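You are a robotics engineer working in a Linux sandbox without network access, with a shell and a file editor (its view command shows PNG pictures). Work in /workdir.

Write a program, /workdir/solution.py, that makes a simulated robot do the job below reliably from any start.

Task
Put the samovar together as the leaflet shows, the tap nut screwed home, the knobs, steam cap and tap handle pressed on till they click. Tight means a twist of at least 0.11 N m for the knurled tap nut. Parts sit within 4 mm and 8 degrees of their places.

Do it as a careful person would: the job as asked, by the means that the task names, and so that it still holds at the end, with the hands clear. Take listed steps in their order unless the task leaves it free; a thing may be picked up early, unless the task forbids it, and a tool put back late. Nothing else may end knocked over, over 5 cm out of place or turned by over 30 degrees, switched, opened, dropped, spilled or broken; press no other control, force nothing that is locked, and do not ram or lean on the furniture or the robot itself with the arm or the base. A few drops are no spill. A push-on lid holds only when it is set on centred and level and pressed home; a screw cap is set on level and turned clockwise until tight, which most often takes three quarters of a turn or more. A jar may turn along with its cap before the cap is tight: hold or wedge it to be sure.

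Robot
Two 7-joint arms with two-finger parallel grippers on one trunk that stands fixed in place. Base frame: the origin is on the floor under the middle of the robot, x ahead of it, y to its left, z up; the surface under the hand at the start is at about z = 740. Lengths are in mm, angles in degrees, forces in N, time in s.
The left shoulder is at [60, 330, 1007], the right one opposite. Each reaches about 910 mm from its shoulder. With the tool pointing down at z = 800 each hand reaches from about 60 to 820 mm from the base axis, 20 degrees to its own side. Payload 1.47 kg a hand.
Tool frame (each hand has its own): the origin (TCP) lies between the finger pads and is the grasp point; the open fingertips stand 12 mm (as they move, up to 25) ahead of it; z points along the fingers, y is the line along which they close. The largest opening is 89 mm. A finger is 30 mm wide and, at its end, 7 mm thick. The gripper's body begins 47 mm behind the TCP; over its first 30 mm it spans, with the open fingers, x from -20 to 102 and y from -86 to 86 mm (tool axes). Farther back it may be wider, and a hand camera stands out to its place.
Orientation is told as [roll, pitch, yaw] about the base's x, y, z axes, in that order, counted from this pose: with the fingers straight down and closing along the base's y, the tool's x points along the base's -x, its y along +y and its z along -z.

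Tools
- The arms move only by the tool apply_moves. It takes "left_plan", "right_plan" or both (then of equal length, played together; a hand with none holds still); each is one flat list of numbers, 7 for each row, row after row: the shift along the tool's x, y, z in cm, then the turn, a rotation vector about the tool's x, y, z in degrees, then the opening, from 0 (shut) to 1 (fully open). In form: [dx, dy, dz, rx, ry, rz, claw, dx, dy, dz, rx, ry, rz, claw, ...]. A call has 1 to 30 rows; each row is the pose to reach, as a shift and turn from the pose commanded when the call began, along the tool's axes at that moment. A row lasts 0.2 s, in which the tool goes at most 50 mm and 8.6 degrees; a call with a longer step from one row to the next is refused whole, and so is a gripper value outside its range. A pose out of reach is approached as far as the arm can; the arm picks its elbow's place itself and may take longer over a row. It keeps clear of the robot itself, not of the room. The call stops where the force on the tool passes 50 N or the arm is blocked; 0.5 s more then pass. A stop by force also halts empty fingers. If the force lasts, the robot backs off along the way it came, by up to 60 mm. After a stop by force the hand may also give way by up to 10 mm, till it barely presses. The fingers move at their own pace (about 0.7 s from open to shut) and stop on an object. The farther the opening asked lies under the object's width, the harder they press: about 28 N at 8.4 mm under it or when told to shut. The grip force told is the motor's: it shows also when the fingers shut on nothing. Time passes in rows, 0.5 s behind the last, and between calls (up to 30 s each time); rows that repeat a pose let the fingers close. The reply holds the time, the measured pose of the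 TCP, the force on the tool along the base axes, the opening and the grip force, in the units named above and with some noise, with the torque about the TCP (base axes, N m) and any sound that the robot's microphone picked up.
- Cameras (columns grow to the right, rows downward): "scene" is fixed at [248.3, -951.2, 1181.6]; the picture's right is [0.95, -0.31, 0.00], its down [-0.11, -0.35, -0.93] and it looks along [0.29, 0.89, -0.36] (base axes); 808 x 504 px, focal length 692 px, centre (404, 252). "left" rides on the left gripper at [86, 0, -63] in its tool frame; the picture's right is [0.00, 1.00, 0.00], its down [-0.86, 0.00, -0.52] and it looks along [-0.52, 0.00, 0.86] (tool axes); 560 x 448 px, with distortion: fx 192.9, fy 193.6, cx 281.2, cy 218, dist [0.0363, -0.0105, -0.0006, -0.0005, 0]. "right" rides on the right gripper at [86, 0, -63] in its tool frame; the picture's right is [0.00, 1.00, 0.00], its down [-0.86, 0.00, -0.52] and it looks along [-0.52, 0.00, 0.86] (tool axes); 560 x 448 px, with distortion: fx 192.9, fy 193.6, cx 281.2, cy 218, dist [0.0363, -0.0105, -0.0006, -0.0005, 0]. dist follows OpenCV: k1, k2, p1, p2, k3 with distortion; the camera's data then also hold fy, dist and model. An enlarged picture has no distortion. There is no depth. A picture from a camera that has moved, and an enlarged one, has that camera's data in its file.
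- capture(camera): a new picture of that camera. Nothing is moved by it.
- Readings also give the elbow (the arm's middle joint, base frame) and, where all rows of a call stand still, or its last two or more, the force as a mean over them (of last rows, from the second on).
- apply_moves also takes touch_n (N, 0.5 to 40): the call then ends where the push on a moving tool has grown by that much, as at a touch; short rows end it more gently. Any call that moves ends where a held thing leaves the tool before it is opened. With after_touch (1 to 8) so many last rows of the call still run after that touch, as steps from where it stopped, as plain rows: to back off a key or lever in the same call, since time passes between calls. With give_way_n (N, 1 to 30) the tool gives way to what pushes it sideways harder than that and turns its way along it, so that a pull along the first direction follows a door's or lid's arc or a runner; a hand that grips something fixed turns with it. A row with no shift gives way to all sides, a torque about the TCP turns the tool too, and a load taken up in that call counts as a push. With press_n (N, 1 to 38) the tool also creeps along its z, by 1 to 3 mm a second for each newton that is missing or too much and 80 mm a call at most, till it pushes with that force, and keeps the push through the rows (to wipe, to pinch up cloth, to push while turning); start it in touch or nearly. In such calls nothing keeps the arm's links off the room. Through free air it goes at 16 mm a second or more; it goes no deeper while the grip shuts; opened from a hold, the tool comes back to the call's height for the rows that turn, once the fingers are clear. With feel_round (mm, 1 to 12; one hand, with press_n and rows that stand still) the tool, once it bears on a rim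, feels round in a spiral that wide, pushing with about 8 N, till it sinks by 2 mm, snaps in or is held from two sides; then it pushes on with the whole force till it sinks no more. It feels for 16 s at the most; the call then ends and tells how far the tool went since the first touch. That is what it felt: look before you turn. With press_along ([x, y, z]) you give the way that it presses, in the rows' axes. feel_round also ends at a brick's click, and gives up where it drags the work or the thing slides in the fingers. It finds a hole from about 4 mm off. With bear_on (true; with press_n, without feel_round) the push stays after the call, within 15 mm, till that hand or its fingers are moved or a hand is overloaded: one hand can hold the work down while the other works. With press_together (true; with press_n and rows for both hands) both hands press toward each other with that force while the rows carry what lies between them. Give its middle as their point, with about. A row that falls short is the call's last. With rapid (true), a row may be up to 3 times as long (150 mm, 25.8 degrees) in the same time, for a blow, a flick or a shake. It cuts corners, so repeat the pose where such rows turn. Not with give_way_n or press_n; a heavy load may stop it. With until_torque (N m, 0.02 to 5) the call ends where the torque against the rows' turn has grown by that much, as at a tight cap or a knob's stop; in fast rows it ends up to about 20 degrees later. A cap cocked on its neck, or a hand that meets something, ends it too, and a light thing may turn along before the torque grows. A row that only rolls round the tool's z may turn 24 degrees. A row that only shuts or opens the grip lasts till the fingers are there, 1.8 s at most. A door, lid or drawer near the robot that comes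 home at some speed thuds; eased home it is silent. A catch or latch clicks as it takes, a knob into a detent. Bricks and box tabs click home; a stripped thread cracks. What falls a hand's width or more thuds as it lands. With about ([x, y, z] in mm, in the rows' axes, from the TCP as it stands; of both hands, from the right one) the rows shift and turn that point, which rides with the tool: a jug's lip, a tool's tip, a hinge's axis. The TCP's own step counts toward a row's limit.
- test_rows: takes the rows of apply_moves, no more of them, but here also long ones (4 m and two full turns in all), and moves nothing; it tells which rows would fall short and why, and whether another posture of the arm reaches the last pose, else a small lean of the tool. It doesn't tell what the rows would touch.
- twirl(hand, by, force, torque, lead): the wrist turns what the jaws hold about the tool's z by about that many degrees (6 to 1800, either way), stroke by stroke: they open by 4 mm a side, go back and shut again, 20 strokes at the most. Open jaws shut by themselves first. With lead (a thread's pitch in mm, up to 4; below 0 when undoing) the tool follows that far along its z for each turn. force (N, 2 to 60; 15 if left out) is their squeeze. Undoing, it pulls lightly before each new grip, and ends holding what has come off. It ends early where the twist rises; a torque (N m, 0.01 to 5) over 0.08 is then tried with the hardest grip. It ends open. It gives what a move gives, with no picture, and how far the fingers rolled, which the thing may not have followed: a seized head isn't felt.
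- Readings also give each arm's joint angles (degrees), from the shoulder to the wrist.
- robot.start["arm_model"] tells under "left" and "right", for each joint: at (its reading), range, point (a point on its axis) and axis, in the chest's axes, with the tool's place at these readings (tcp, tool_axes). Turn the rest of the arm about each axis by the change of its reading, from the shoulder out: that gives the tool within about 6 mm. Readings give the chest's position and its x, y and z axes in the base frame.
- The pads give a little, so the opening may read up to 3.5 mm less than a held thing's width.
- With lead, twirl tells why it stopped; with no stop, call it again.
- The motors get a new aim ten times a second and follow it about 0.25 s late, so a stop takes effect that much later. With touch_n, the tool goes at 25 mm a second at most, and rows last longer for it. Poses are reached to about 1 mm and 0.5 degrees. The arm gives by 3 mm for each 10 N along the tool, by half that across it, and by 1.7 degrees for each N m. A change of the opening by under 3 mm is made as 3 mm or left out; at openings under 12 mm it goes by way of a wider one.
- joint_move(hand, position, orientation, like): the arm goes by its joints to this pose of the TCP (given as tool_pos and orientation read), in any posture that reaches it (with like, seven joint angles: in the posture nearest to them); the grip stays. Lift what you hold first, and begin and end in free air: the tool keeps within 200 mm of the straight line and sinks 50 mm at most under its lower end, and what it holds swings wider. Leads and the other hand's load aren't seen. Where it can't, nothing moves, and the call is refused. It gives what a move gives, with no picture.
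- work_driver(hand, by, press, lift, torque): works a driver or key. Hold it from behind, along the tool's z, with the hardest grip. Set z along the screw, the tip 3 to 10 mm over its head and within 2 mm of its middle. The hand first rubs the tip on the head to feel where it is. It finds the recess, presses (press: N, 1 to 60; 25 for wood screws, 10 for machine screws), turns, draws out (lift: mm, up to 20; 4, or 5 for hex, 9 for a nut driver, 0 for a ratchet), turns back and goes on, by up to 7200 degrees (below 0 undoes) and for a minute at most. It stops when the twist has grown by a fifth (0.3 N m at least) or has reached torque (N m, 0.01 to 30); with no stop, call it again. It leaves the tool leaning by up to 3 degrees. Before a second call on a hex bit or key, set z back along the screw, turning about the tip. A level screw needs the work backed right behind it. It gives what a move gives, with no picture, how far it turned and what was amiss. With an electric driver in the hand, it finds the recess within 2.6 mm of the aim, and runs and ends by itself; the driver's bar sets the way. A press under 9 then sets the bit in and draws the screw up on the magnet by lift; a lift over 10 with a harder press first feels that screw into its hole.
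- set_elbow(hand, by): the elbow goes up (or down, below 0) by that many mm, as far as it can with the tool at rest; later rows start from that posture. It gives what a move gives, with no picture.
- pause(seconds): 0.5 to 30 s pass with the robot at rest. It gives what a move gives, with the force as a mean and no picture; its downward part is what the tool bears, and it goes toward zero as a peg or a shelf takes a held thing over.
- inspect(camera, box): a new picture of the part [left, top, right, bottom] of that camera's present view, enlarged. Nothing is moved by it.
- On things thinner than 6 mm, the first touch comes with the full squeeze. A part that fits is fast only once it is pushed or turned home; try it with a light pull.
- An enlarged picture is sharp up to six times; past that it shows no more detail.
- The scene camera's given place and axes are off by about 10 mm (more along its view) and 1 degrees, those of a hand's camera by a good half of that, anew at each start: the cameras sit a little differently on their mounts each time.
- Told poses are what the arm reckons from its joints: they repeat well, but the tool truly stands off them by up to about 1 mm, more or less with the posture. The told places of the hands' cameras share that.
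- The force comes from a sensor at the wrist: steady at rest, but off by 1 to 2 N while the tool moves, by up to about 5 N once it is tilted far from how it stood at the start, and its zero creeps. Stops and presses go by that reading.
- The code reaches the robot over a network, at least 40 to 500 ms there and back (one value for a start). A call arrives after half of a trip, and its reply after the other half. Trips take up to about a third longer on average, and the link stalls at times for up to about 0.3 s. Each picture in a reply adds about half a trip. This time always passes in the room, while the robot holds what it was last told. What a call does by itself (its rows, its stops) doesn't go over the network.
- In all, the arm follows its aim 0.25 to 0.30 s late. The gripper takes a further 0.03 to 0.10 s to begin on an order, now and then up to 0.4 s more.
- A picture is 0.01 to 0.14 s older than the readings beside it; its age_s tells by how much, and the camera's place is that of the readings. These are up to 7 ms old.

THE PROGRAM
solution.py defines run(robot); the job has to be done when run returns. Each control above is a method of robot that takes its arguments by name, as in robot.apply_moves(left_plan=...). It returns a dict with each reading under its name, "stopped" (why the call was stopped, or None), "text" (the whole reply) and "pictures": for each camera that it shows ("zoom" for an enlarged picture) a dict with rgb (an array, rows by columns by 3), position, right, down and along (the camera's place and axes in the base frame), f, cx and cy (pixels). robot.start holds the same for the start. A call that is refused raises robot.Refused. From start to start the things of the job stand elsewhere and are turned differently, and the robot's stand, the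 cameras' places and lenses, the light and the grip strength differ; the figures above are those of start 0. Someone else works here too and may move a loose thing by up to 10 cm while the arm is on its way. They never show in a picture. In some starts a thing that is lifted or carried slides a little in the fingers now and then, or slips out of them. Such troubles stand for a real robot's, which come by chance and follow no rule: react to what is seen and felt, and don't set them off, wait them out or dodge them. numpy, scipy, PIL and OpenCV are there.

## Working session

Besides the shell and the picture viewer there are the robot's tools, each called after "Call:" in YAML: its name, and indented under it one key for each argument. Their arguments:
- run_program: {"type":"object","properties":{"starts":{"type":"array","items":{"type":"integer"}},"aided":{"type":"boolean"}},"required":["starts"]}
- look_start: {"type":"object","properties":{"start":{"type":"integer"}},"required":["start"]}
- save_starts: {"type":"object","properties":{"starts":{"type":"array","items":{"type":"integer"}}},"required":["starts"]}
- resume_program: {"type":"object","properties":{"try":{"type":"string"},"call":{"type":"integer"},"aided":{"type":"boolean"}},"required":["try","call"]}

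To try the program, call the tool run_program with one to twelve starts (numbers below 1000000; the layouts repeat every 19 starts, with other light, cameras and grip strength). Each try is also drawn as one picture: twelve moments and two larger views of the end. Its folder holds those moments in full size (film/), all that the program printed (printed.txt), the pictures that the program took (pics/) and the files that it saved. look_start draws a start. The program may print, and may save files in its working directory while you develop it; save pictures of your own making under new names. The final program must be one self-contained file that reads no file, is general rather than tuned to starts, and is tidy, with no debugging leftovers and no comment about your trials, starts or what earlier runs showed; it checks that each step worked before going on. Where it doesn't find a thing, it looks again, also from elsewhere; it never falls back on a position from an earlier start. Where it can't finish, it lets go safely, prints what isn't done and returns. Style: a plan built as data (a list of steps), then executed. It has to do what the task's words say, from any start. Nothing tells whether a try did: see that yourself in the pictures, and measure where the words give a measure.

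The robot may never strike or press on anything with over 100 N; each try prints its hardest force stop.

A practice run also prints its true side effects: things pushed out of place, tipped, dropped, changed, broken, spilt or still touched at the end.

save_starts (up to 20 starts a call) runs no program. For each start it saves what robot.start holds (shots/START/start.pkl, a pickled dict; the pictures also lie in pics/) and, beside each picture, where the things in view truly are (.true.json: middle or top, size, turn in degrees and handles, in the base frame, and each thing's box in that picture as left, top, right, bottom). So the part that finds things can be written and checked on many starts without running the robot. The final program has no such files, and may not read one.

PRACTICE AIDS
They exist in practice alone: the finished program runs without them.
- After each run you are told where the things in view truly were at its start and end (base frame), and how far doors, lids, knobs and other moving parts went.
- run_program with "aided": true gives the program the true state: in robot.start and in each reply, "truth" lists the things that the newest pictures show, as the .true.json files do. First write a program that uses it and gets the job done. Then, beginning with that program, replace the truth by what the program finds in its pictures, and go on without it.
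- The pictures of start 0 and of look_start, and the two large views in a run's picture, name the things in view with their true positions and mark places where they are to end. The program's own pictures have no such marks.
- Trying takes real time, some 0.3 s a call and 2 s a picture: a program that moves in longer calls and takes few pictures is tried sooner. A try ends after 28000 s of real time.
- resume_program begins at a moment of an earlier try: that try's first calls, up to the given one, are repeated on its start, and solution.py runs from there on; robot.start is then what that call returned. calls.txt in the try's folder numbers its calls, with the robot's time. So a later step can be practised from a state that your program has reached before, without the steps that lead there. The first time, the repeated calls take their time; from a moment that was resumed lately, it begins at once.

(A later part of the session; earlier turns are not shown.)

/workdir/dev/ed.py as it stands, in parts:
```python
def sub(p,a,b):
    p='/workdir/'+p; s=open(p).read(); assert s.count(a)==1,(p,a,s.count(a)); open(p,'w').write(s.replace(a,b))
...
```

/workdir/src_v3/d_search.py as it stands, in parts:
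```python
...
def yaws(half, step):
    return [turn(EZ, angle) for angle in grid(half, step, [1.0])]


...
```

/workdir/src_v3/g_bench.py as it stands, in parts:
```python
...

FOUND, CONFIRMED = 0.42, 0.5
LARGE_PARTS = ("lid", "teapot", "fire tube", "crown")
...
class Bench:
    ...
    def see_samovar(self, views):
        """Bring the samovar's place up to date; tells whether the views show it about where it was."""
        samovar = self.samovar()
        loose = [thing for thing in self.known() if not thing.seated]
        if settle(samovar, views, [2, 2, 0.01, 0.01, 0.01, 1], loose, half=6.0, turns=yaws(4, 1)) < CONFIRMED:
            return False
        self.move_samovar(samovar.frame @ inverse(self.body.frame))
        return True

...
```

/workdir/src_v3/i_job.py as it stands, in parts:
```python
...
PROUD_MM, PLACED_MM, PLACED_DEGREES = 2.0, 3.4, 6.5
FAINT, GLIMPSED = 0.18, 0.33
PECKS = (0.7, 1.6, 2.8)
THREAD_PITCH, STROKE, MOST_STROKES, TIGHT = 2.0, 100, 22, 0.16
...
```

Call:
run_program:
  starts: [75,66,57,71,67,61,62,63,64,68,69,72]
  aided: true

```text
start 75: the program ran to its end; ended at 1799 s after 836 calls; force stops 0; side effects: none; picture: runs/018_start75/film.png
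truly, at the start (base frame, mm): samovar body middle [416.0, -30.0, 815.0], turned -88.0 degrees; copper drip bowl middle [411.0, -291.0, 757.0], turned -2.0 degrees; tap cone middle [404.0, -449.0, 767.0], turned -136.0 degrees; wooden handle grip middle [315.0, -230.0, 754.0], turned -90.0 degrees; wooden handle grip middle [315.0, -285.0, 754.0], turned -90.0 degrees; copper fire tube middle [530.0, 189.0, 814.0], turned -94.0 degrees; charcoal basket middle [505.0, -235.0, 782.0], turned -90.0 degrees; samovar lid middle [353.0, 334.0, 759.0], turned -91.0 degrees; samovar crown middle [338.0, 183.0, 765.0], turned 45.0 degrees; china teapot middle [522.0, 345.0, 779.0], turned 145.0 degrees; tea strainer middle [505.0, -320.0, 766.0], turned -90.0 degrees; china teapot lid middle [505.0, -410.0, 759.0], turned -90.0 degrees; knurled tap nut middle [367.0, -355.0, 750.0], turned -112.0 degrees; tap handle middle [447.0, -381.0, 751.0], turned -113.0 degrees; black lid knob middle [245.0, -263.0, 751.0], turned -11.0 degrees; black lid knob middle [316.0, -406.0, 755.0], turned -143.0 degrees
truly, at the end (base frame, mm): samovar body middle [416.0, -30.0, 815.0], turned -89.0 degrees; copper drip bowl middle [326.0, -32.0, 760.0], turned 47.0 degrees; tap cone middle [351.0, -32.0, 829.0], turned -76.0 degrees; wooden handle grip middle [468.0, 74.0, 870.0], turned -89.0 degrees; wooden handle grip middle [326.0, -132.0, 749.0], turned -109.0 degrees; copper fire tube middle [530.0, 189.0, 814.0], turned -94.0 degrees; charcoal basket middle [506.0, -235.0, 782.0], turned -90.0 degrees; samovar lid middle [353.0, 334.0, 759.0], turned -91.0 degrees; samovar crown middle [338.0, 183.0, 765.0], turned 45.0 degrees; china teapot middle [522.0, 345.0, 779.0],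 turned 145.0 degrees; tea strainer middle [506.0, -320.0, 766.0], turned -90.0 degrees; china teapot lid middle [506.0, -410.0, 759.0], turned -90.0 degrees; knurled tap nut middle [351.0, -32.0, 826.0], turned -66.0 degrees; tap handle middle [351.0, -32.0, 863.0], turned 92.0 degrees; black lid knob middle [245.0, -263.0, 751.0], turned -11.0 degrees; black lid knob middle [317.0, -406.0, 755.0], turned -143.0 degrees
Trouble: the grip is no longer where it was
Trouble: the place of the grip is not to be seen
Trouble: the grip does not go into its place
Trouble: the place of the grip is not to be seen
Trouble: the place of the grip is not to be seen
Trouble: the grip does not go into its place
Trouble: the grip does not go into its place
Trouble: the place of the grip is not to be seen
Trouble: the place of the grip is not to be seen
Trouble: the grip slipped out of the fingers
Trouble: the place of the grip is not to be seen
Trouble: the place of the grip is not to be seen
Given up: the place of the grip is not to be seen.  Not done: grip, fire tube, basket, lid, steam cap, knob, knob, crown, teapot, strainer, teapot lid.

start 66: the program ran to its end; ended at 981 s after 478 calls; force stops 0; side effects: none; picture: runs/018_start66/film.png
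truly, at the start (base frame, mm): samovar body middle [447.0, 79.0, 815.0], turned -168.0 degrees; copper drip bowl middle [492.0, -180.0, 757.0], turned -90.0 degrees; tap cone middle [441.0, -223.0, 767.0], turned -172.0 degrees; wooden handle grip middle [365.0, -130.0, 754.0], turned -90.0 degrees; wooden handle grip middle [482.0, -325.0, 753.0], turned 160.0 degrees; copper fire tube middle [349.0, 285.0, 814.0], turned 150.0 degrees; charcoal basket middle [585.0, -136.0, 782.0], turned 152.0 degrees; samovar lid middle [398.0, 440.0, 759.0], turned -90.0 degrees; samovar crown middle [457.0, 298.0, 765.0], turned 75.0 degrees; china teapot middle [568.0, 477.0, 779.0], turned 155.0 degrees; tea strainer middle [574.0, -231.0, 766.0], turned -33.0 degrees; china teapot lid middle [580.0, -332.0, 759.0], turned -139.0 degrees; knurled tap nut middle [486.0, -260.0, 750.0], turned -128.0 degrees; tap handle middle [366.0, -350.0, 751.0], turned -94.0 degrees; black lid knob middle [430.0, -130.0, 755.0], turned -90.0 degrees; black lid knob middle [412.0, -285.0, 755.0], turned 44.0 degrees
truly, at the end (base frame, mm): samovar body middle [446.0, 80.0, 815.0], turned -168.0 degrees; copper drip bowl middle [428.0, 167.0, 759.0], turned -64.0 degrees; tap cone middle [432.0, 143.0, 829.0], turned -138.0 degrees; wooden handle grip middle [559.0, 52.0, 870.0], turned 13.0 degrees; wooden handle grip middle [356.0, 5.0, 870.0], turned -168.0 degrees; copper fire tube middle [459.0, 28.0, 862.0], turned 125.0 degrees; charcoal basket middle [459.0, 27.0, 908.0], turned 176.0 degrees; samovar lid middle [459.0, 27.0, 899.0], turned -168.0 degrees; samovar crown middle [459.0, 28.0, 941.0], turned 41.0 degrees; china teapot middle [460.0, 28.0, 987.0], turned -167.0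 degrees; tea strainer middle [461.0, 28.0, 1008.0], turned -6.0 degrees; china teapot lid middle [460.0, 28.0, 1039.0], turned -96.0 degrees; knurled tap nut middle [433.0, 143.0, 826.0], turned -92.0 degrees; tap handle middle [432.0, 143.0, 863.0], turned 11.0 degrees; black lid knob middle [510.0, 38.0, 908.0], turned -18.0 degrees; black lid knob middle [408.0, 16.0, 908.0], turned 90.0 degrees
The samovar is put together.

start 57: the program ran to its end; ended at 1383 s after 675 calls; force stops 0; side effects: none; picture: runs/018_start57/film.png
truly, at the start (base frame, mm): samovar body middle [562.0, 38.0, 815.0], turned 178.0 degrees; copper drip bowl middle [542.0, -230.0, 757.0], turned -90.0 degrees; tap cone middle [509.0, -292.0, 767.0], turned 15.0 degrees; wooden handle grip middle [401.0, -180.0, 755.0], turned -120.0 degrees; wooden handle grip middle [415.0, -235.0, 754.0], turned -90.0 degrees; copper fire tube middle [557.0, 254.0, 814.0], turned -29.0 degrees; charcoal basket middle [635.0, -355.0, 782.0], turned 36.0 degrees; samovar lid middle [447.0, 395.0, 759.0], turned -91.0 degrees; samovar crown middle [406.0, 245.0, 765.0], turned -117.0 degrees; china teapot middle [623.0, 400.0, 779.0], turned 7.0 degrees; tea strainer middle [629.0, -274.0, 766.0], turned -177.0 degrees; china teapot lid middle [395.0, -329.0, 759.0], turned 94.0 degrees; knurled tap nut middle [477.0, -230.0, 750.0], turned -115.0 degrees; tap handle middle [483.0, -336.0, 751.0], turned 119.0 degrees; black lid knob middle [336.0, -327.0, 751.0], turned 75.0 degrees; black lid knob middle [427.0, -397.0, 755.0], turned 29.0 degrees
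truly, at the end (base frame, mm): samovar body middle [563.0, 38.0, 815.0], turned 178.0 degrees; copper drip bowl middle [567.0, 128.0, 759.0], turned -40.0 degrees; tap cone middle [565.0, 102.0, 829.0], turned 49.0 degrees; wooden handle grip middle [666.0, -19.0, 870.0], turned 178.0 degrees; wooden handle grip middle [457.0, -10.0, 870.0], turned -2.0 degrees; copper fire tube middle [562.0, -16.0, 862.0], turned -65.0 degrees; charcoal basket middle [562.0, -16.0, 908.0], turned 72.0 degrees; samovar lid middle [561.0, -17.0, 899.0], turned -178.0 degrees; samovar crown middle [562.0, -17.0, 941.0], turned -145.0 degrees; china teapot middle [562.0, -16.0, 987.0], turned 178.0 degrees; tea strainer middle [563.0, -18.0, 1008.0], turned -147.0 degrees; china teapot lid middle [563.0, -18.0, 1039.0], turned 124.0 degrees; knurled tap nut middle [565.0, 103.0, 826.0], turned -80.0 degrees; tap handle middle [565.0, 102.0, 863.0], turned 179.0 degrees; black lid knob middle [613.0, -15.0, 908.0], turned 98.0 degrees; black lid knob middle [509.0, -18.0, 908.0], turned 94.0 degrees
Trouble: the fingers have a poor hold on the drip bowl
Trouble: the drip bowl slipped out of the fingers
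Trouble: the drip bowl does not go into its place
Trouble: the drip bowl is no longer where it was
The samovar is put together.

start 71: the program ran to its end; ended at 1718 s after 809 calls; force stops 0; side effects: none; picture: runs/018_start71/film.png
truly, at the start (base frame, mm): samovar body middle [665.0, 65.0, 815.0], turned -91.0 degrees; copper drip bowl middle [642.0, -230.0, 757.0], turned -90.0 degrees; tap cone middle [574.0, -235.0, 767.0], turned 107.0 degrees; wooden handle grip middle [439.0, -358.0, 749.0], turned 10.0 degrees; wooden handle grip middle [515.0, -235.0, 754.0], turned -90.0 degrees; copper fire tube middle [694.0, 258.0, 814.0], turned -95.0 degrees; charcoal basket middle [738.0, -183.0, 782.0], turned 163.0 degrees; samovar lid middle [555.0, 428.0, 759.0], turned 174.0 degrees; samovar crown middle [584.0, 263.0, 765.0], turned -84.0 degrees; china teapot middle [692.0, 431.0, 779.0], turned 82.0 degrees; tea strainer middle [705.0, -270.0, 766.0], turned -90.0 degrees; china teapot lid middle [691.0, -389.0, 759.0], turned 22.0 degrees; knurled tap nut middle [570.0, -280.0, 750.0], turned 170.0 degrees; tap handle middle [651.0, -322.0, 751.0], turned -101.0 degrees; black lid knob middle [484.0, -322.0, 755.0], turned 94.0 degrees; black lid knob middle [616.0, -331.0, 755.0], turned -165.0 degrees
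truly, at the end (base frame, mm): samovar body middle [665.0, 65.0, 815.0], turned -91.0 degrees; copper drip bowl middle [575.0, 67.0, 759.0], turned -59.0 degrees; tap cone middle [600.0, 67.0, 829.0], turned 133.0 degrees; wooden handle grip middle [717.0, -40.0, 870.0], turned 89.0 degrees; wooden handle grip middle [722.0, 168.0, 870.0], turned -91.0 degrees; copper fire tube middle [718.0, 64.0, 862.0], turned -117.0 degrees; charcoal basket middle [718.0, 63.0, 908.0], turned -163.0 degrees; samovar lid middle [718.0, 65.0, 899.0], turned -87.0 degrees; samovar crown middle [718.0, 64.0, 941.0], turned -100.0 degrees; china teapot middle [717.0, 63.0, 987.0], turned -92.0 degrees; tea strainer middle [717.0, 63.0, 1008.0], turned -77.0 degrees; china teapot lid middle [718.0, 62.0, 1039.0], turned 61.0 degrees; knurled tap nut middle [601.0, 67.0, 826.0], turned -156.0 degrees; tap handle middle [600.0, 67.0, 863.0], turned 88.0 degrees; black lid knob middle [720.0, 13.0, 908.0], turned 167.0 degrees; black lid knob middle [716.0, 117.0, 908.0], turned -177.0 degrees
Trouble: the steam cap does not go into its place
Trouble: the knob does not go into its place
The samovar is put together.

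start 67: the program ran to its end; ended at 993 s after 543 calls; force stops 0; side effects: none; picture: runs/018_start67/film.png
truly, at the start (base frame, mm): samovar body middle [572.0, 53.0, 815.0], turned -90.0 degrees; copper drip bowl middle [492.0, -230.0, 757.0], turned -90.0 degrees; tap cone middle [397.0, -287.0, 767.0], turned 3.0 degrees; wooden handle grip middle [350.0, -211.0, 753.0], turned 150.0 degrees; wooden handle grip middle [355.0, -341.0, 753.0], turned -64.0 degrees; copper fire tube middle [510.0, 249.0, 814.0], turned -19.0 degrees; charcoal basket middle [555.0, -185.0, 782.0], turned -90.0 degrees; samovar lid middle [416.0, 427.0, 759.0], turned 85.0 degrees; samovar crown middle [350.0, 280.0, 765.0], turned -74.0 degrees; china teapot middle [550.0, 388.0, 779.0], turned -94.0 degrees; tea strainer middle [555.0, -270.0, 766.0], turned -90.0 degrees; china teapot lid middle [555.0, -360.0, 759.0], turned -90.0 degrees; knurled tap nut middle [345.0, -395.0, 750.0], turned -65.0 degrees; tap handle middle [428.0, -319.0, 751.0], turned -73.0 degrees; black lid knob middle [430.0, -180.0, 755.0], turned -90.0 degrees; black lid knob middle [474.0, -326.0, 755.0], turned -148.0 degrees
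truly, at the end (base frame, mm): samovar body middle [571.0, 55.0, 815.0], turned -91.0 degrees; copper drip bowl middle [481.0, 57.0, 759.0], turned 77.0 degrees; tap cone middle [506.0, 56.0, 829.0], turned 31.0 degrees; wooden handle grip middle [626.0, 159.0, 870.0], turned 90.0 degrees; wooden handle grip middle [626.0, -49.0, 870.0], turned -91.0 degrees; copper fire tube middle [624.0, 55.0, 862.0], turned -36.0 degrees; charcoal basket middle [625.0, 54.0, 908.0], turned -81.0 degrees; samovar lid middle [623.0, 54.0, 899.0], turned -92.0 degrees; samovar crown middle [624.0, 54.0, 941.0], turned -92.0 degrees; china teapot middle [624.0, 53.0, 987.0], turned -90.0 degrees; tea strainer middle [625.0, 55.0, 1008.0], turned -63.0 degrees; china teapot lid middle [625.0, 56.0, 1039.0], turned -46.0 degrees; knurled tap nut middle [507.0, 56.0, 826.0], turned -32.0 degrees; tap handle middle [506.0, 56.0, 863.0], turned 90.0 degrees; black lid knob middle [625.0, 106.0, 908.0], turned -58.0 degrees; black lid knob middle [622.0, 2.0, 908.0], turned -108.0 degrees
Trouble: the crown is no longer where it was
The samovar is put together.

start 61: the program ran to its end; ended at 1154 s after 552 calls; force stops 0; side effects: none; picture: runs/018_start61/film.png
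truly, at the start (base frame, mm): samovar body middle [397.0, -98.0, 815.0], turned -91.0 degrees; copper drip bowl middle [435.0, -341.0, 757.0], turned 92.0 degrees; tap cone middle [429.0, -485.0, 767.0], turned -2.0 degrees; wooden handle grip middle [284.0, -403.0, 753.0], turned 6.0 degrees; wooden handle grip middle [284.0, -315.0, 753.0], turned 134.0 degrees; copper fire tube middle [462.0, 136.0, 814.0], turned -22.0 degrees; charcoal basket middle [505.0, -285.0, 782.0], turned -90.0 degrees; samovar lid middle [369.0, 291.0, 759.0], turned -94.0 degrees; samovar crown middle [359.0, 156.0, 765.0], turned -94.0 degrees; china teapot middle [515.0, 270.0, 779.0], turned -94.0 degrees; tea strainer middle [525.0, -361.0, 766.0], turned -25.0 degrees; china teapot lid middle [505.0, -460.0, 759.0], turned -90.0 degrees; knurled tap nut middle [317.0, -496.0, 750.0], turned -33.0 degrees; tap handle middle [333.0, -420.0, 751.0], turned 114.0 degrees; black lid knob middle [380.0, -280.0, 755.0], turned -90.0 degrees; black lid knob middle [372.0, -347.0, 755.0], turned -17.0 degrees
truly, at the end (base frame, mm): samovar body middle [396.0, -99.0, 815.0], turned -90.0 degrees; copper drip bowl middle [306.0, -98.0, 759.0], turned 138.0 degrees; tap cone middle [331.0, -98.0, 829.0], turned 63.0 degrees; wooden handle grip middle [449.0, -203.0, 870.0], turned 89.0 degrees; wooden handle grip middle [449.0, 5.0, 870.0], turned 89.0 degrees; copper fire tube middle [449.0, -99.0, 862.0], turned -45.0 degrees; charcoal basket middle [449.0, -99.0, 908.0], turned -65.0 degrees; samovar lid middle [449.0, -98.0, 899.0], turned -87.0 degrees; samovar crown middle [449.0, -98.0, 941.0], turned -125.0 degrees; china teapot middle [449.0, -99.0, 987.0], turned -91.0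 degrees; tea strainer middle [448.0, -98.0, 1008.0], turned 16.0 degrees; china teapot lid middle [449.0, -98.0, 1039.0], turned -44.0 degrees; knurled tap nut middle [332.0, -98.0, 826.0], turned 31.0 degrees; tap handle middle [331.0, -98.0, 863.0], turned 90.0 degrees; black lid knob middle [446.0, -46.0, 908.0], turned -59.0 degrees; black lid knob middle [451.0, -150.0, 908.0], turned -47.0 degrees
The samovar is put together.

start 62: the program ran to its end; ended at 1076 s after 523 calls; force stops 0; side effects: none; picture: runs/018_start62/film.png
truly, at the start (base frame, mm): samovar body middle [409.0, 104.0, 815.0], turned -94.0 degrees; copper drip bowl middle [442.0, -180.0, 757.0], turned -90.0 degrees; tap cone middle [347.0, -239.0, 767.0], turned -31.0 degrees; wooden handle grip middle [315.0, -130.0, 754.0], turned -90.0 degrees; wooden handle grip middle [315.0, -185.0, 754.0], turned -90.0 degrees; copper fire tube middle [433.0, 296.0, 814.0], turned -96.0 degrees; charcoal basket middle [504.0, -115.0, 782.0], turned 82.0 degrees; samovar lid middle [348.0, 440.0, 759.0], turned -90.0 degrees; samovar crown middle [348.0, 305.0, 765.0], turned -90.0 degrees; china teapot middle [511.0, 457.0, 779.0], turned 170.0 degrees; tea strainer middle [505.0, -220.0, 766.0], turned -90.0 degrees; china teapot lid middle [485.0, -313.0, 759.0], turned -69.0 degrees; knurled tap nut middle [295.0, -346.0, 750.0], turned 76.0 degrees; tap handle middle [361.0, -313.0, 751.0], turned -36.0 degrees; black lid knob middle [274.0, -234.0, 755.0], turned -50.0 degrees; black lid knob middle [380.0, -185.0, 755.0], turned -90.0 degrees
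truly, at the end (base frame, mm): samovar body middle [409.0, 104.0, 815.0], turned -94.0 degrees; copper drip bowl middle [320.0, 110.0, 759.0], turned -81.0 degrees; tap cone middle [344.0, 108.0, 829.0], turned -2.0 degrees; wooden handle grip middle [472.0, 203.0, 870.0], turned -95.0 degrees; wooden handle grip middle [456.0, -5.0, 870.0], turned -95.0 degrees; copper fire tube middle [463.0, 99.0, 862.0], turned -119.0 degrees; charcoal basket middle [463.0, 99.0, 908.0], turned 96.0 degrees; samovar lid middle [462.0, 98.0, 899.0], turned -94.0 degrees; samovar crown middle [463.0, 98.0, 941.0], turned -111.0 degrees; china teapot middle [464.0, 98.0, 987.0], turned -94.0 degrees; tea strainer middle [463.0, 99.0, 1008.0], turned -53.0 degrees; china teapot lid middle [463.0, 99.0, 1039.0], turned -26.0 degrees; knurled tap nut middle [345.0, 109.0, 826.0], turned 115.0 degrees; tap handle middle [344.0, 108.0, 863.0], turned -94.0 degrees; black lid knob middle [459.0, 46.0, 908.0], turned -34.0 degrees; black lid knob middle [466.0, 150.0, 908.0], turned -54.0 degrees
Trouble: the teapot lid is no longer where it was
The samovar is put together.

start 63: the program ran to its end; ended at 887 s after 476 calls; force stops 0; side effects: none; picture: runs/018_start63/film.png
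truly, at the start (base frame, mm): samovar body middle [398.0, -53.0, 815.0], turned -82.0 degrees; copper drip bowl middle [443.0, -334.0, 757.0], turned -93.0 degrees; tap cone middle [430.0, -496.0, 767.0], turned -161.0 degrees; wooden handle grip middle [319.0, -276.0, 754.0], turned -93.0 degrees; wooden handle grip middle [316.0, -350.0, 753.0], turned 76.0 degrees; copper fire tube middle [424.0, 160.0, 814.0], turned -1.0 degrees; charcoal basket middle [534.0, -300.0, 782.0], turned 51.0 degrees; samovar lid middle [334.0, 288.0, 759.0], turned -89.0 degrees; samovar crown middle [312.0, 142.0, 765.0], turned -156.0 degrees; china teapot middle [504.0, 241.0, 779.0], turned 0.0 degrees; tea strainer middle [503.0, -377.0, 766.0], turned -93.0 degrees; china teapot lid middle [517.0, -495.0, 759.0], turned -9.0 degrees; knurled tap nut middle [503.0, -436.0, 750.0], turned 178.0 degrees; tap handle middle [398.0, -448.0, 751.0], turned 20.0 degrees; black lid knob middle [267.0, -479.0, 755.0], turned 125.0 degrees; black lid knob middle [387.0, -359.0, 755.0], turned -174.0 degrees
truly, at the end (base frame, mm): samovar body middle [397.0, -53.0, 815.0], turned -82.0 degrees; copper drip bowl middle [309.0, -66.0, 759.0], turned 74.0 degrees; tap cone middle [333.0, -62.0, 829.0], turned -98.0 degrees; wooden handle grip middle [439.0, 57.0, 870.0], turned -82.0 degrees; wooden handle grip middle [466.0, -149.0, 870.0], turned 99.0 degrees; copper fire tube middle [450.0, -45.0, 862.0], turned -13.0 degrees; charcoal basket middle [450.0, -46.0, 908.0], turned 86.0 degrees; samovar lid middle [450.0, -44.0, 899.0], turned -82.0 degrees; samovar crown middle [450.0, -46.0, 941.0], turned -176.0 degrees; china teapot middle [450.0, -47.0, 987.0], turned -82.0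 degrees; tea strainer middle [450.0, -47.0, 1008.0], turned -52.0 degrees; china teapot lid middle [449.0, -46.0, 1039.0], turned 50.0 degrees; knurled tap nut middle [334.0, -62.0, 826.0], turned -119.0 degrees; tap handle middle [333.0, -62.0, 863.0], turned 99.0 degrees; black lid knob middle [458.0, -96.0, 908.0], turned -172.0 degrees; black lid knob middle [443.0, 7.0, 908.0], turned -117.0 degrees
The samovar is put together.

start 64: the program ran to its end; ended at 851 s after 465 calls; force stops 0; side effects: none; picture: runs/018_start64/film.png
truly, at the start (base frame, mm): samovar body middle [475.0, -24.0, 815.0], turned -102.0 degrees; copper drip bowl middle [478.0, -416.0, 757.0], turned 14.0 degrees; tap cone middle [501.0, -277.0, 767.0], turned -30.0 degrees; wooden handle grip middle [365.0, -230.0, 754.0], turned -90.0 degrees; wooden handle grip middle [466.0, -355.0, 753.0], turned 89.0 degrees; copper fire tube middle [575.0, 211.0, 814.0], turned 170.0 degrees; charcoal basket middle [555.0, -235.0, 782.0], turned -90.0 degrees; samovar lid middle [426.0, 342.0, 759.0], turned -87.0 degrees; samovar crown middle [383.0, 198.0, 765.0], turned -132.0 degrees; china teapot middle [574.0, 340.0, 779.0], turned -87.0 degrees; tea strainer middle [555.0, -320.0, 766.0], turned -90.0 degrees; china teapot lid middle [574.0, -414.0, 759.0], turned 180.0 degrees; knurled tap nut middle [343.0, -386.0, 750.0], turned 70.0 degrees; tap handle middle [354.0, -436.0, 751.0], turned 172.0 degrees; black lid knob middle [286.0, -383.0, 751.0], turned 166.0 degrees; black lid knob middle [405.0, -390.0, 755.0], turned 70.0 degrees
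truly, at the end (base frame, mm): samovar body middle [475.0, -24.0, 815.0], turned -102.0 degrees; copper drip bowl middle [387.0, -5.0, 759.0], turned 79.0 degrees; tap cone middle [411.0, -11.0, 829.0], turned 0.0 degrees; wooden handle grip middle [551.0, 66.0, 870.0], turned -101.0 degrees; wooden handle grip middle [508.0, -137.0, 870.0], turned 78.0 degrees; copper fire tube middle [527.0, -36.0, 862.0], turned 144.0 degrees; charcoal basket middle [527.0, -36.0, 908.0], turned -75.0 degrees; samovar lid middle [527.0, -35.0, 899.0], turned -105.0 degrees; samovar crown middle [527.0, -35.0, 941.0], turned -159.0 degrees; china teapot middle [527.0, -36.0, 987.0], turned -104.0 degrees; tea strainer middle [527.0, -34.0, 1008.0], turned -55.0 degrees; china teapot lid middle [527.0, -33.0, 1039.0], turned -137.0 degrees; knurled tap nut middle [412.0, -11.0, 826.0], turned 117.0 degrees; tap handle middle [411.0, -11.0, 863.0], turned -101.0 degrees; black lid knob middle [514.0, -85.0, 908.0], turned -135.0 degrees; copper steam cap middle [479.0, -22.0, 904.0], turned -81.0 degrees
The samovar is put together.

start 68: the program ran to its end; ended at 1582 s after 731 calls; force stops 0; side effects: none; picture: runs/018_start68/film.png
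truly, at the start (base frame, mm): samovar body middle [610.0, -19.0, 815.0], turned 174.0 degrees; copper drip bowl middle [592.0, -280.0, 757.0], turned -90.0 degrees; tap cone middle [471.0, -454.0, 767.0], turned 119.0 degrees; wooden handle grip middle [465.0, -230.0, 754.0], turned -90.0 degrees; wooden handle grip middle [465.0, -285.0, 754.0], turned -90.0 degrees; copper fire tube middle [610.0, 196.0, 814.0], turned -59.0 degrees; charcoal basket middle [657.0, -257.0, 782.0], turned 72.0 degrees; samovar lid middle [498.0, 340.0, 759.0], turned -90.0 degrees; samovar crown middle [449.0, 183.0, 765.0], turned 3.0 degrees; china teapot middle [665.0, 340.0, 779.0], turned -32.0 degrees; tea strainer middle [655.0, -320.0, 766.0], turned -90.0 degrees; china teapot lid middle [655.0, -410.0, 759.0], turned -90.0 degrees; knurled tap nut middle [461.0, -324.0, 750.0], turned 47.0 degrees; tap handle middle [536.0, -337.0, 751.0], turned 139.0 degrees; black lid knob middle [387.0, -328.0, 751.0], turned 141.0 degrees; black lid knob middle [579.0, -356.0, 755.0], turned 12.0 degrees
truly, at the end (base frame, mm): samovar body middle [609.0, -19.0, 815.0], turned 174.0 degrees; copper drip bowl middle [618.0, 69.0, 759.0], turned -26.0 degrees; tap cone middle [615.0, 45.0, 829.0], turned 170.0 degrees; wooden handle grip middle [707.0, -81.0, 870.0], turned -5.0 degrees; wooden handle grip middle [500.0, -61.0, 870.0], turned -5.0 degrees; copper fire tube middle [604.0, -73.0, 862.0], turned -28.0 degrees; charcoal basket middle [603.0, -73.0, 908.0], turned 84.0 degrees; samovar lid middle [603.0, -73.0, 899.0], turned 175.0 degrees; samovar crown middle [603.0, -73.0, 941.0], turned -20.0 degrees; china teapot middle [602.0, -72.0, 987.0], turned 174.0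 degrees; tea strainer middle [603.0, -74.0, 1008.0], turned -59.0 degrees; china teapot lid middle [603.0, -74.0, 1039.0], turned -54.0 degrees; knurled tap nut middle [616.0, 45.0, 826.0], turned 72.0 degrees; tap handle middle [615.0, 45.0, 863.0], turned 174.0 degrees; black lid knob middle [551.0, -69.0, 908.0], turned 156.0 degrees; black lid knob middle [654.0, -77.0, 908.0], turned 46.0 degrees
Trouble: the left hand fell short of its aim
Trouble: the left hand fell short of its aim
Trouble: the left hand fell short of its aim
Trouble: the left hand fell short of its aim
Trouble: the left hand fell short of its aim
Trouble: the left hand fell short of its aim
The samovar is put together.

start 69: the program ran to its end; ended at 995 s after 534 calls; force stops 1, the hardest at 77 N; side effects: none; picture: runs/018_start69/film.png
truly, at the start (base frame, mm): samovar body middle [529.0, -14.0, 815.0], turned -82.0 degrees; copper drip bowl middle [542.0, -280.0, 757.0], turned -90.0 degrees; tap cone middle [449.0, -357.0, 767.0], turned 52.0 degrees; wooden handle grip middle [389.0, -226.0, 753.0], turned -3.0 degrees; wooden handle grip middle [449.0, -275.0, 754.0], turned 100.0 degrees; copper fire tube middle [562.0, 202.0, 814.0], turned 113.0 degrees; charcoal basket middle [605.0, -235.0, 782.0], turned -90.0 degrees; samovar lid middle [467.0, 336.0, 759.0], turned -88.0 degrees; samovar crown middle [473.0, 201.0, 765.0], turned -88.0 degrees; china teapot middle [627.0, 362.0, 779.0], turned 4.0 degrees; tea strainer middle [605.0, -320.0, 766.0], turned -90.0 degrees; china teapot lid middle [611.0, -428.0, 759.0], turned -2.0 degrees; knurled tap nut middle [392.0, -431.0, 750.0], turned 103.0 degrees; tap handle middle [449.0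, -400.0, 751.0], turned -2.0 degrees; black lid knob middle [336.0, -314.0, 751.0], turned -167.0 degrees; black lid knob middle [538.0, -409.0, 755.0], turned -60.0 degrees
truly, at the end (base frame, mm): samovar body middle [460.0, 60.0, 815.0], turned -100.0 degrees; copper drip bowl middle [372.0, 75.0, 759.0], turned -176.0 degrees; tap cone middle [396.0, 71.0, 829.0], turned 103.0 degrees; wooden handle grip middle [533.0, 152.0, 870.0], turned 80.0 degrees; wooden handle grip middle [494.0, -52.0, 870.0], turned 80.0 degrees; copper fire tube middle [512.0, 51.0, 862.0], turned 95.0 degrees; charcoal basket middle [513.0, 50.0, 908.0], turned -61.0 degrees; samovar lid middle [513.0, 50.0, 899.0], turned -100.0 degrees; samovar crown middle [512.0, 51.0, 941.0], turned -96.0 degrees; china teapot middle [513.0, 49.0, 987.0], turned -101.0 degrees; tea strainer middle [512.0, 51.0, 1008.0], turned -52.0 degrees; china teapot lid middle [512.0, 51.0, 1039.0], turned 49.0 degrees; knurled tap nut middle [397.0, 71.0, 826.0], turned 171.0 degrees; tap handle middle [396.0, 71.0, 863.0], turned 79.0 degrees; black lid knob middle [522.0, 101.0, 908.0], turned -102.0 degrees; black lid knob middle [504.0, -1.0, 908.0], turned -16.0 degrees
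Trouble: the place of the drip bowl is not to be seen
Trouble: the right hand was stopped in row 7 (right hand): the force on the tool passed its limit at 77 N (the readings are from after the stop); the commanded pose is now the measured one
Trouble: the right hand was stopped in row 1 (right hand): the force on the tool changed by as much as was asked; the commanded pose now lies on the row's line, as far along as the tool got
The samovar is put together.

start 72: the program ran to its end; ended at 2695 s after 1142 calls; force stops 0; side effects: none; picture: runs/018_start72/film.png
truly, at the start (base frame, mm): samovar body middle [410.0, -2.0, 815.0], turned -89.0 degrees; copper drip bowl middle [442.0, -230.0, 757.0], turned -90.0 degrees; tap cone middle [432.0, -399.0, 767.0], turned 97.0 degrees; wooden handle grip middle [241.0, -193.0, 749.0], turned -30.0 degrees; wooden handle grip middle [315.0, -235.0, 754.0], turned -90.0 degrees; copper fire tube middle [537.0, 252.0, 814.0], turned 64.0 degrees; charcoal basket middle [505.0, -185.0, 782.0], turned -90.0 degrees; samovar lid middle [359.0, 426.0, 759.0], turned 55.0 degrees; samovar crown middle [329.0, 252.0, 765.0], turned 68.0 degrees; china teapot middle [507.0, 388.0, 779.0], turned -93.0 degrees; tea strainer middle [505.0, -270.0, 766.0], turned -90.0 degrees; china teapot lid middle [505.0, -360.0, 759.0], turned -90.0 degrees; knurled tap nut middle [310.0, -349.0, 750.0], turned -5.0 degrees; tap handle middle [445.0, -325.0, 751.0], turned 156.0 degrees; black lid knob middle [374.0, -198.0, 755.0], turned -64.0 degrees; black lid knob middle [306.0, -275.0, 755.0], turned 162.0 degrees
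truly, at the end (base frame, mm): samovar body middle [410.0, -2.0, 815.0], turned -89.0 degrees; copper drip bowl middle [320.0, -3.0, 760.0], turned 74.0 degrees; tap cone middle [345.0, -3.0, 829.0], turned 164.0 degrees; wooden handle grip middle [462.0, 104.0, 870.0], turned 91.0 degrees; wooden handle grip middle [466.0, -104.0, 870.0], turned -89.0 degrees; copper fire tube middle [463.0, 0.0, 862.0], turned 31.0 degrees; charcoal basket middle [462.0, 0.0, 908.0], turned -79.0 degrees; samovar lid middle [463.0, 1.0, 899.0], turned -91.0 degrees; samovar crown middle [355.0, 352.0, 765.0], turned 83.0 degrees; china teapot middle [507.0, 388.0, 779.0], turned -93.0 degrees; tea strainer middle [505.0, -270.0, 766.0], turned -90.0 degrees; china teapot lid middle [505.0, -360.0, 759.0], turned -90.0 degrees; knurled tap nut middle [345.0, -2.0, 826.0], turned 10.0 degrees; tap handle middle [345.0, -3.0, 863.0], turned -90.0 degrees; black lid knob middle [375.0, 126.0, 750.0], turned -49.0 degrees; black lid knob middle [306.0, -276.0, 755.0], turned 162.0 degrees
Trouble: the grip slipped out of the fingers
Trouble: the knob slipped out of the fingers
Trouble: the fingers missed the knob
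Trouble: the knob does not go into its place
Trouble: the fingers missed the knob
Trouble: the fingers missed the knob
Trouble: no hand can take the knob to its place
Trouble: no hand can take the knob to its place
Trouble: no hand can take the knob to its place
Trouble: no hand can take the knob to its place
Trouble: no hand can take the knob to its place
Trouble: no hand can take the knob to its place
Trouble: no hand can take the knob to its place
Given up: no hand can take the knob to its place.  Not done: knob, knob, crown, teapot, strainer, teapot lid.
```

```bash
cd /workdir; for d in runs/018_*; do echo $d $(grep see_samovar $d/log.txt | awk '{print $7}' | head -14); done; grep -n "plan grip\|!!\|see_samovar\|see_base\|search body" runs/018_start75/log.txt | sed -n '14,44p' | sed -E 's/^[0-9]+://; s/ [0-9]+s r[0-9]+//; s/array//; s/ +/ /g' | cut -c1-190
```

```text
runs/018_start57 0.69 0.7 0.74 0.69 0.66 0.72 0.66 0.71
runs/018_start61 0.86 0.68 0.69 0.66 0.7 0.7 0.67
runs/018_start62 0.72 0.71 0.72 0.69 0.71 0.65 0.65
runs/018_start63 0.57 0.61 0.59 0.6 0.67 0.59 0.56
runs/018_start64 0.73 0.7 0.69 0.67 0.72 0.66 0.68
runs/018_start66 0.67 0.7 0.67 0.67 0.73 0.71 0.7
runs/018_start67 0.69 0.68 0.64 0.66 0.68 0.73 0.64
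runs/018_start68 0.54 0.55 0.56 0.57 0.63 0.52 0.62
runs/018_start69 0.11 0.71 0.71 0.71 0.66 0.75 0.69 0.66
runs/018_start71 0.76 0.69 0.65 0.65 0.74 0.59 0.65
runs/018_start72 0.7 0.67 0.7 0.68 0.73 0.72 0.64
runs/018_start75 0.52 0.5 0.51 0.5 0.71 0.45 0.51 0.46 0.49 0.51 0.51 0.47 0.42 0.49
[277] see see_samovar body 0.71 moved [-1.41 -1.21 -0. 0. -0. -0.34] at [469.66 -28.97 740. ] lean 0.0 err (([-0.32, -0.51, -0.01]), 0, -88.0)
[279] see see_base body 0.72 moved [ 0.12 -0.08 0. 0. -0. -0.31] at [469.79 -29.05 740. ] lean 0.0 err (([-0.2 , -0.3 , -0.01]), 0, -88.0)
[283] plan grip left cost 1.6 tilt 0>0 open 38 to [ 441.19 -134.24 869.99]
[287] !! trouble in place the grip is no longer where it was
[298] search body [0.7 0.09 0.08 0.07] [469.68 -28.6 739.17] lean 0 (([-0.29, 0.09, -0.82]), 0, -88.0)
[323] plan grip right cost 1.2 tilt 0>0 open 38 to [ 503.16 -132.37 870. ]
[334] see see_samovar body 0.45 moved [ 0.68 0.16 -0. 0. -0. 0.53] at [470.38 -28.48 740. ] lean 0.0 err (([ 0.41, -0.25, -0. ]), 0, -88.0)
[334] !! trouble in place the place of the grip is not to be seen
[364] search body [0.62 0.09 0.08 0.08] [470.93 -27.85 737.78] lean 0 (([ 0.87, 0.72, -2.27]), 0, -88.0)
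[364] plan grip right cost 1.0 tilt 0>-4 open 38 to [ 504.35 -131.72 870. ]
[375] see see_samovar body 0.51 moved [-0.74 0.03 -0. 0. -0. 0.69] at [470.12 -27.96 740. ] lean 0.0 err (([ 0.15, 0.1 , -0. ]), 0, -88.0)
[377] see see_base body 0.57 moved [ 0.24 -0.26 -0. -0. -0. -0.22] at [470.35 -28.22 740. ] lean 0.0 err (([ 0.38, 0.05, -0. ]), 0, -88.0)
[388] see see_base body 0.56 moved [ 0.46 0.34 -0. -0. -0. -0.08] at [470.81 -27.88 740. ] lean 0.0 err (([ 0.84, 0.47, -0. ]), 0, -88.0)
[399] see see_base body 0.54 moved [-0.24 -0.21 -0. -0. -0. 0.03] at [470.57 -28.08 740. ] lean 0.0 err (([ 0.59, 0.23, -0. ]), 0, -88.0)
[409] !! trouble in place the grip does not go into its place
[439] search body [0.61 0.09 0.08 0.07] [470.72 -28.05 737.89] lean 0 (([ 0.72, 0.45, -2.12]), 0, -88.0)
[439] plan grip right cost 0.8 tilt 0>0 open 38 to [ 504.3 -131.89 870. ]
[449] see see_samovar body 0.46 moved [-0.35 0.37 -0. 0. -0. 0.54] at [470.35 -27.84 740. ] lean 0.0 err (([ 0.38, 0.31, -0. ]), 0, -88.0)
[449] !! trouble in place the place of the grip is not to be seen
[479] search body [0.62 0.09 0.07 0.07] [470.82 -28.1 737.74] lean 0 (([ 0.79, 0.44, -2.3 ]), 0, -88.0)
[479] plan grip right cost 0.9 tilt 0>-3 open 38 to [ 504.33 -131.95 870. ]
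[490] see see_samovar body 0.49 moved [-0.28 0.39 -0. 0. 0. 0.24] at [470.49 -27.85 740. ] lean 0.0 err (([0.52, 0.6 , 0. ]), 0, -88.0)
[490] !! trouble in place the place of the grip is not to be seen
[523] search body [0.59 0.1 0.08 0.08] [470.61 -27.89 737.83] lean 0 (([ 0.6 , 0.52, -2.19]), 0, -88.0)
[523] plan grip right cost 0.9 tilt 0>-3 open 38 to [ 504.27 -131.75 870. ]
[534] see see_samovar body 0.51 moved [-0.54 0.03 -0. 0. 0. 0.67] at [470.05 -28.05 740. ] lean 0.0 err (([ 0.08, -0.07, -0. ]), 0, -88.0)
[536] see see_base body 0.59 moved [ 0.55 0.05 -0. 0. -0. -0.37] at [470.59 -28. 740. ] lean 0.0 err (([ 0.62, 0.33, -0. ]), 0, -88.0)
[547] see see_base body 0.58 moved [-0.24 0.05 -0. 0. -0. 0.04] at [470.36 -27.94 740. ] lean 0.0 err (([ 0.39, 0.34, -0. ]), 0, -88.0)
[558] see see_base body 0.57 moved [ 0.35 -0.16 -0. -0. -0. -0.01] at [470.71 -28.11 740. ] lean 0.0 err (([ 0.74, 0.19, -0. ]), 0, -88.0)
[568] !! trouble in place the grip does not go into its place
[598] search body [0.61 0.1 0.09 0.08] [470.77 -27.92 737.91] lean 0 (([ 0.7 , 0.56, -2.16]), 0, -88.0)
```

```bash
cd /workdir && python3 - <<'E'
exec(open('dev/ed.py').read())
sub('src/g_bench.py','turns=yaws(4, 1)) < CONFIRMED:','turns=yaws(4, 1)) < GLIMPSED:')
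sub('src/g_bench.py','FOUND, CONFIRMED = 0.42, 0.5','FAINT, GLIMPSED, FOUND, CONFIRMED = 0.18, 0.33, 0.42, 0.5')
sub('src/i_job.py','FAINT, GLIMPSED = 0.18, 0.33\n','')
E
source dev/f.sh; f 018_start75 368 392 | cut -c1-150; grep mounts runs/018_start75/log.txt; python3 m.py v/a.jpg 2 700 runs/018_start75/o375*jpg runs/018_start75/o377*body.jpg runs/018_start75/o380*jpg runs/018_start75/o402*jpg
```

```text
[368] r 3 t8.0 [438.0,-259.0,772.3] [0.3,-0.8,162.6] F [0.6,0.2,-0.1] 
[369] r 1 [438.0,-259.0,772.4] [0.3,-0.8,162.6] F [0.5,0.3,0.1] Tz 0.03 
[370] pick 0.68 at [468.39 -268.12 756.39] lean 93.9 err (([3.85,0.05,1.29]),34,-107.0)
[371] r 2 [437.3,-258.7,787.4] [0.3,-0.8,162.7] F [0.8,0.2,-0.3] 
[372] r 4 [437.4,-259.2,929.0] [0.3,-0.8,162.6] F [0.7,0.5,-0.3] Tz 0.03 
[373] r 7 [475.5,-132.3,930.6] [0.0,-4.4,-178.4] F [0.6,0.2,-0.4] Tz 0.03 
[374] r 3 t8.0 [475.9,-132.0,926.2] [0.4,-4.7,-179.0] F [0.6,0.4,-0.3] Tz 0.03 
[375] see_samovar 0.51 at [470.12 -27.96 740.] lean 0.0 err (([0.15,0.1 ,-0.]),0,-88.0)
[376] r 3 t8.0 [476.3,-131.7,909.3] [-0.1,-4.4,-178.0] F [0.5,0.3,-0.1] Tz 0.03 
[377] follow_slide 0.78 at [506.44 -130.32 890.66] lean 89.3 err (([2.46,0.62,1.03]),34,-85.0)
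[377] see_base 0.57 at [470.35 -28.22 740.] lean 0.0 err (([0.38,0.05,-0.]),0,-88.0)
[378] r 11 t3.0 [475.9,-132.7,891.7] [-0.1,-4.3,-178.0] F [0.6,0.2,0.6] TOUCH10
[379] r 4 t8.0 [476.4,-132.2,891.7] [0.3,-4.4,-178.6] F [0.5,0.2,0.4] TOUCH4
[380] follow_slide 0.64 at [507.2 -131.26 873.1] lean 89.7 err (([3.21,0.98,1.27]),34,-86.0)
[381] r 6 t5.0 [477.3,-132.3,891.6] [0.1,-4.8,-178.0] F [0.4,0.3,0.5] Tz 0.03 TOUCH6
[382] r 6 t5.0 [475.2,-132.8,891.7] [0.2,-4.6,-178.6] F [0.4,0.3,0.4] Tz 0.03 TOUCH6
[383] r 6 t5.0 [476.4,-131.6,891.4] [0.1,-4.7,-178.1] F [0.3,-0.4,0.3] TOUCH5
[384] r 6 t5.0 [476.1,-132.4,891.2] [0.1,-4.7,-178.1] F [0.6,0.3,0.2] Tz 0.03 TOUCH5
[385] r 6 t5.0 [476.2,-131.6,891.1] [0.4,-4.2,-178.6] F [0.5,0.3,0.7] TOUCH6
[386] r 6 t5.0 [476.1,-132.6,891.2] [0.1,-4.7,-178.1] F [0.5,0.7,0.1] TOUCH5
[387] r 4 [476.0,-132.9,909.9] [0.1,-4.6,-178.2] F [0.7,0.3,-0.4] Tz 0.03 
[388] follow_slide 0.83 at [506.24 -131.66 890.81] lean 89.4 err (([3.25,0.41,1.16]),34,-86.0)
[388] see_base 0.56 at [470.81 -27.88 740.] lean 0.0 err (([0.84,0.47,-0.]),0,-88.0)
[389] r 12 t3.0 [476.0,-132.0,890.9] [0.3,-4.1,-178.7] F [0.8,0.5,0.5] Tz 0.03 TOUCH11
[390] r 5 t8.0 [477.6,-131.8,890.8] [0.1,-4.5,-178.1] F [0.3,0.3,0.7] Tz 0.03 TOUCH5
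[391] follow_slide 0.65 at [507.97 -130.79 873.04] lean 90.4 err (([2.99,0.27,0.83]),34,-86.0)
[392] r 6 t5.0 [477.9,-131.6,890.8] [0.1,-4.5,-178.6] F [0.6,0.3,0.5] TOUCH6
[57 114s r550] mounts [ 4.92 -6.13 -3.46 -0.27 -0.7   0.1 ] [-1.13 -4.65  6.83 -0.43 -0.44  0.06]
```

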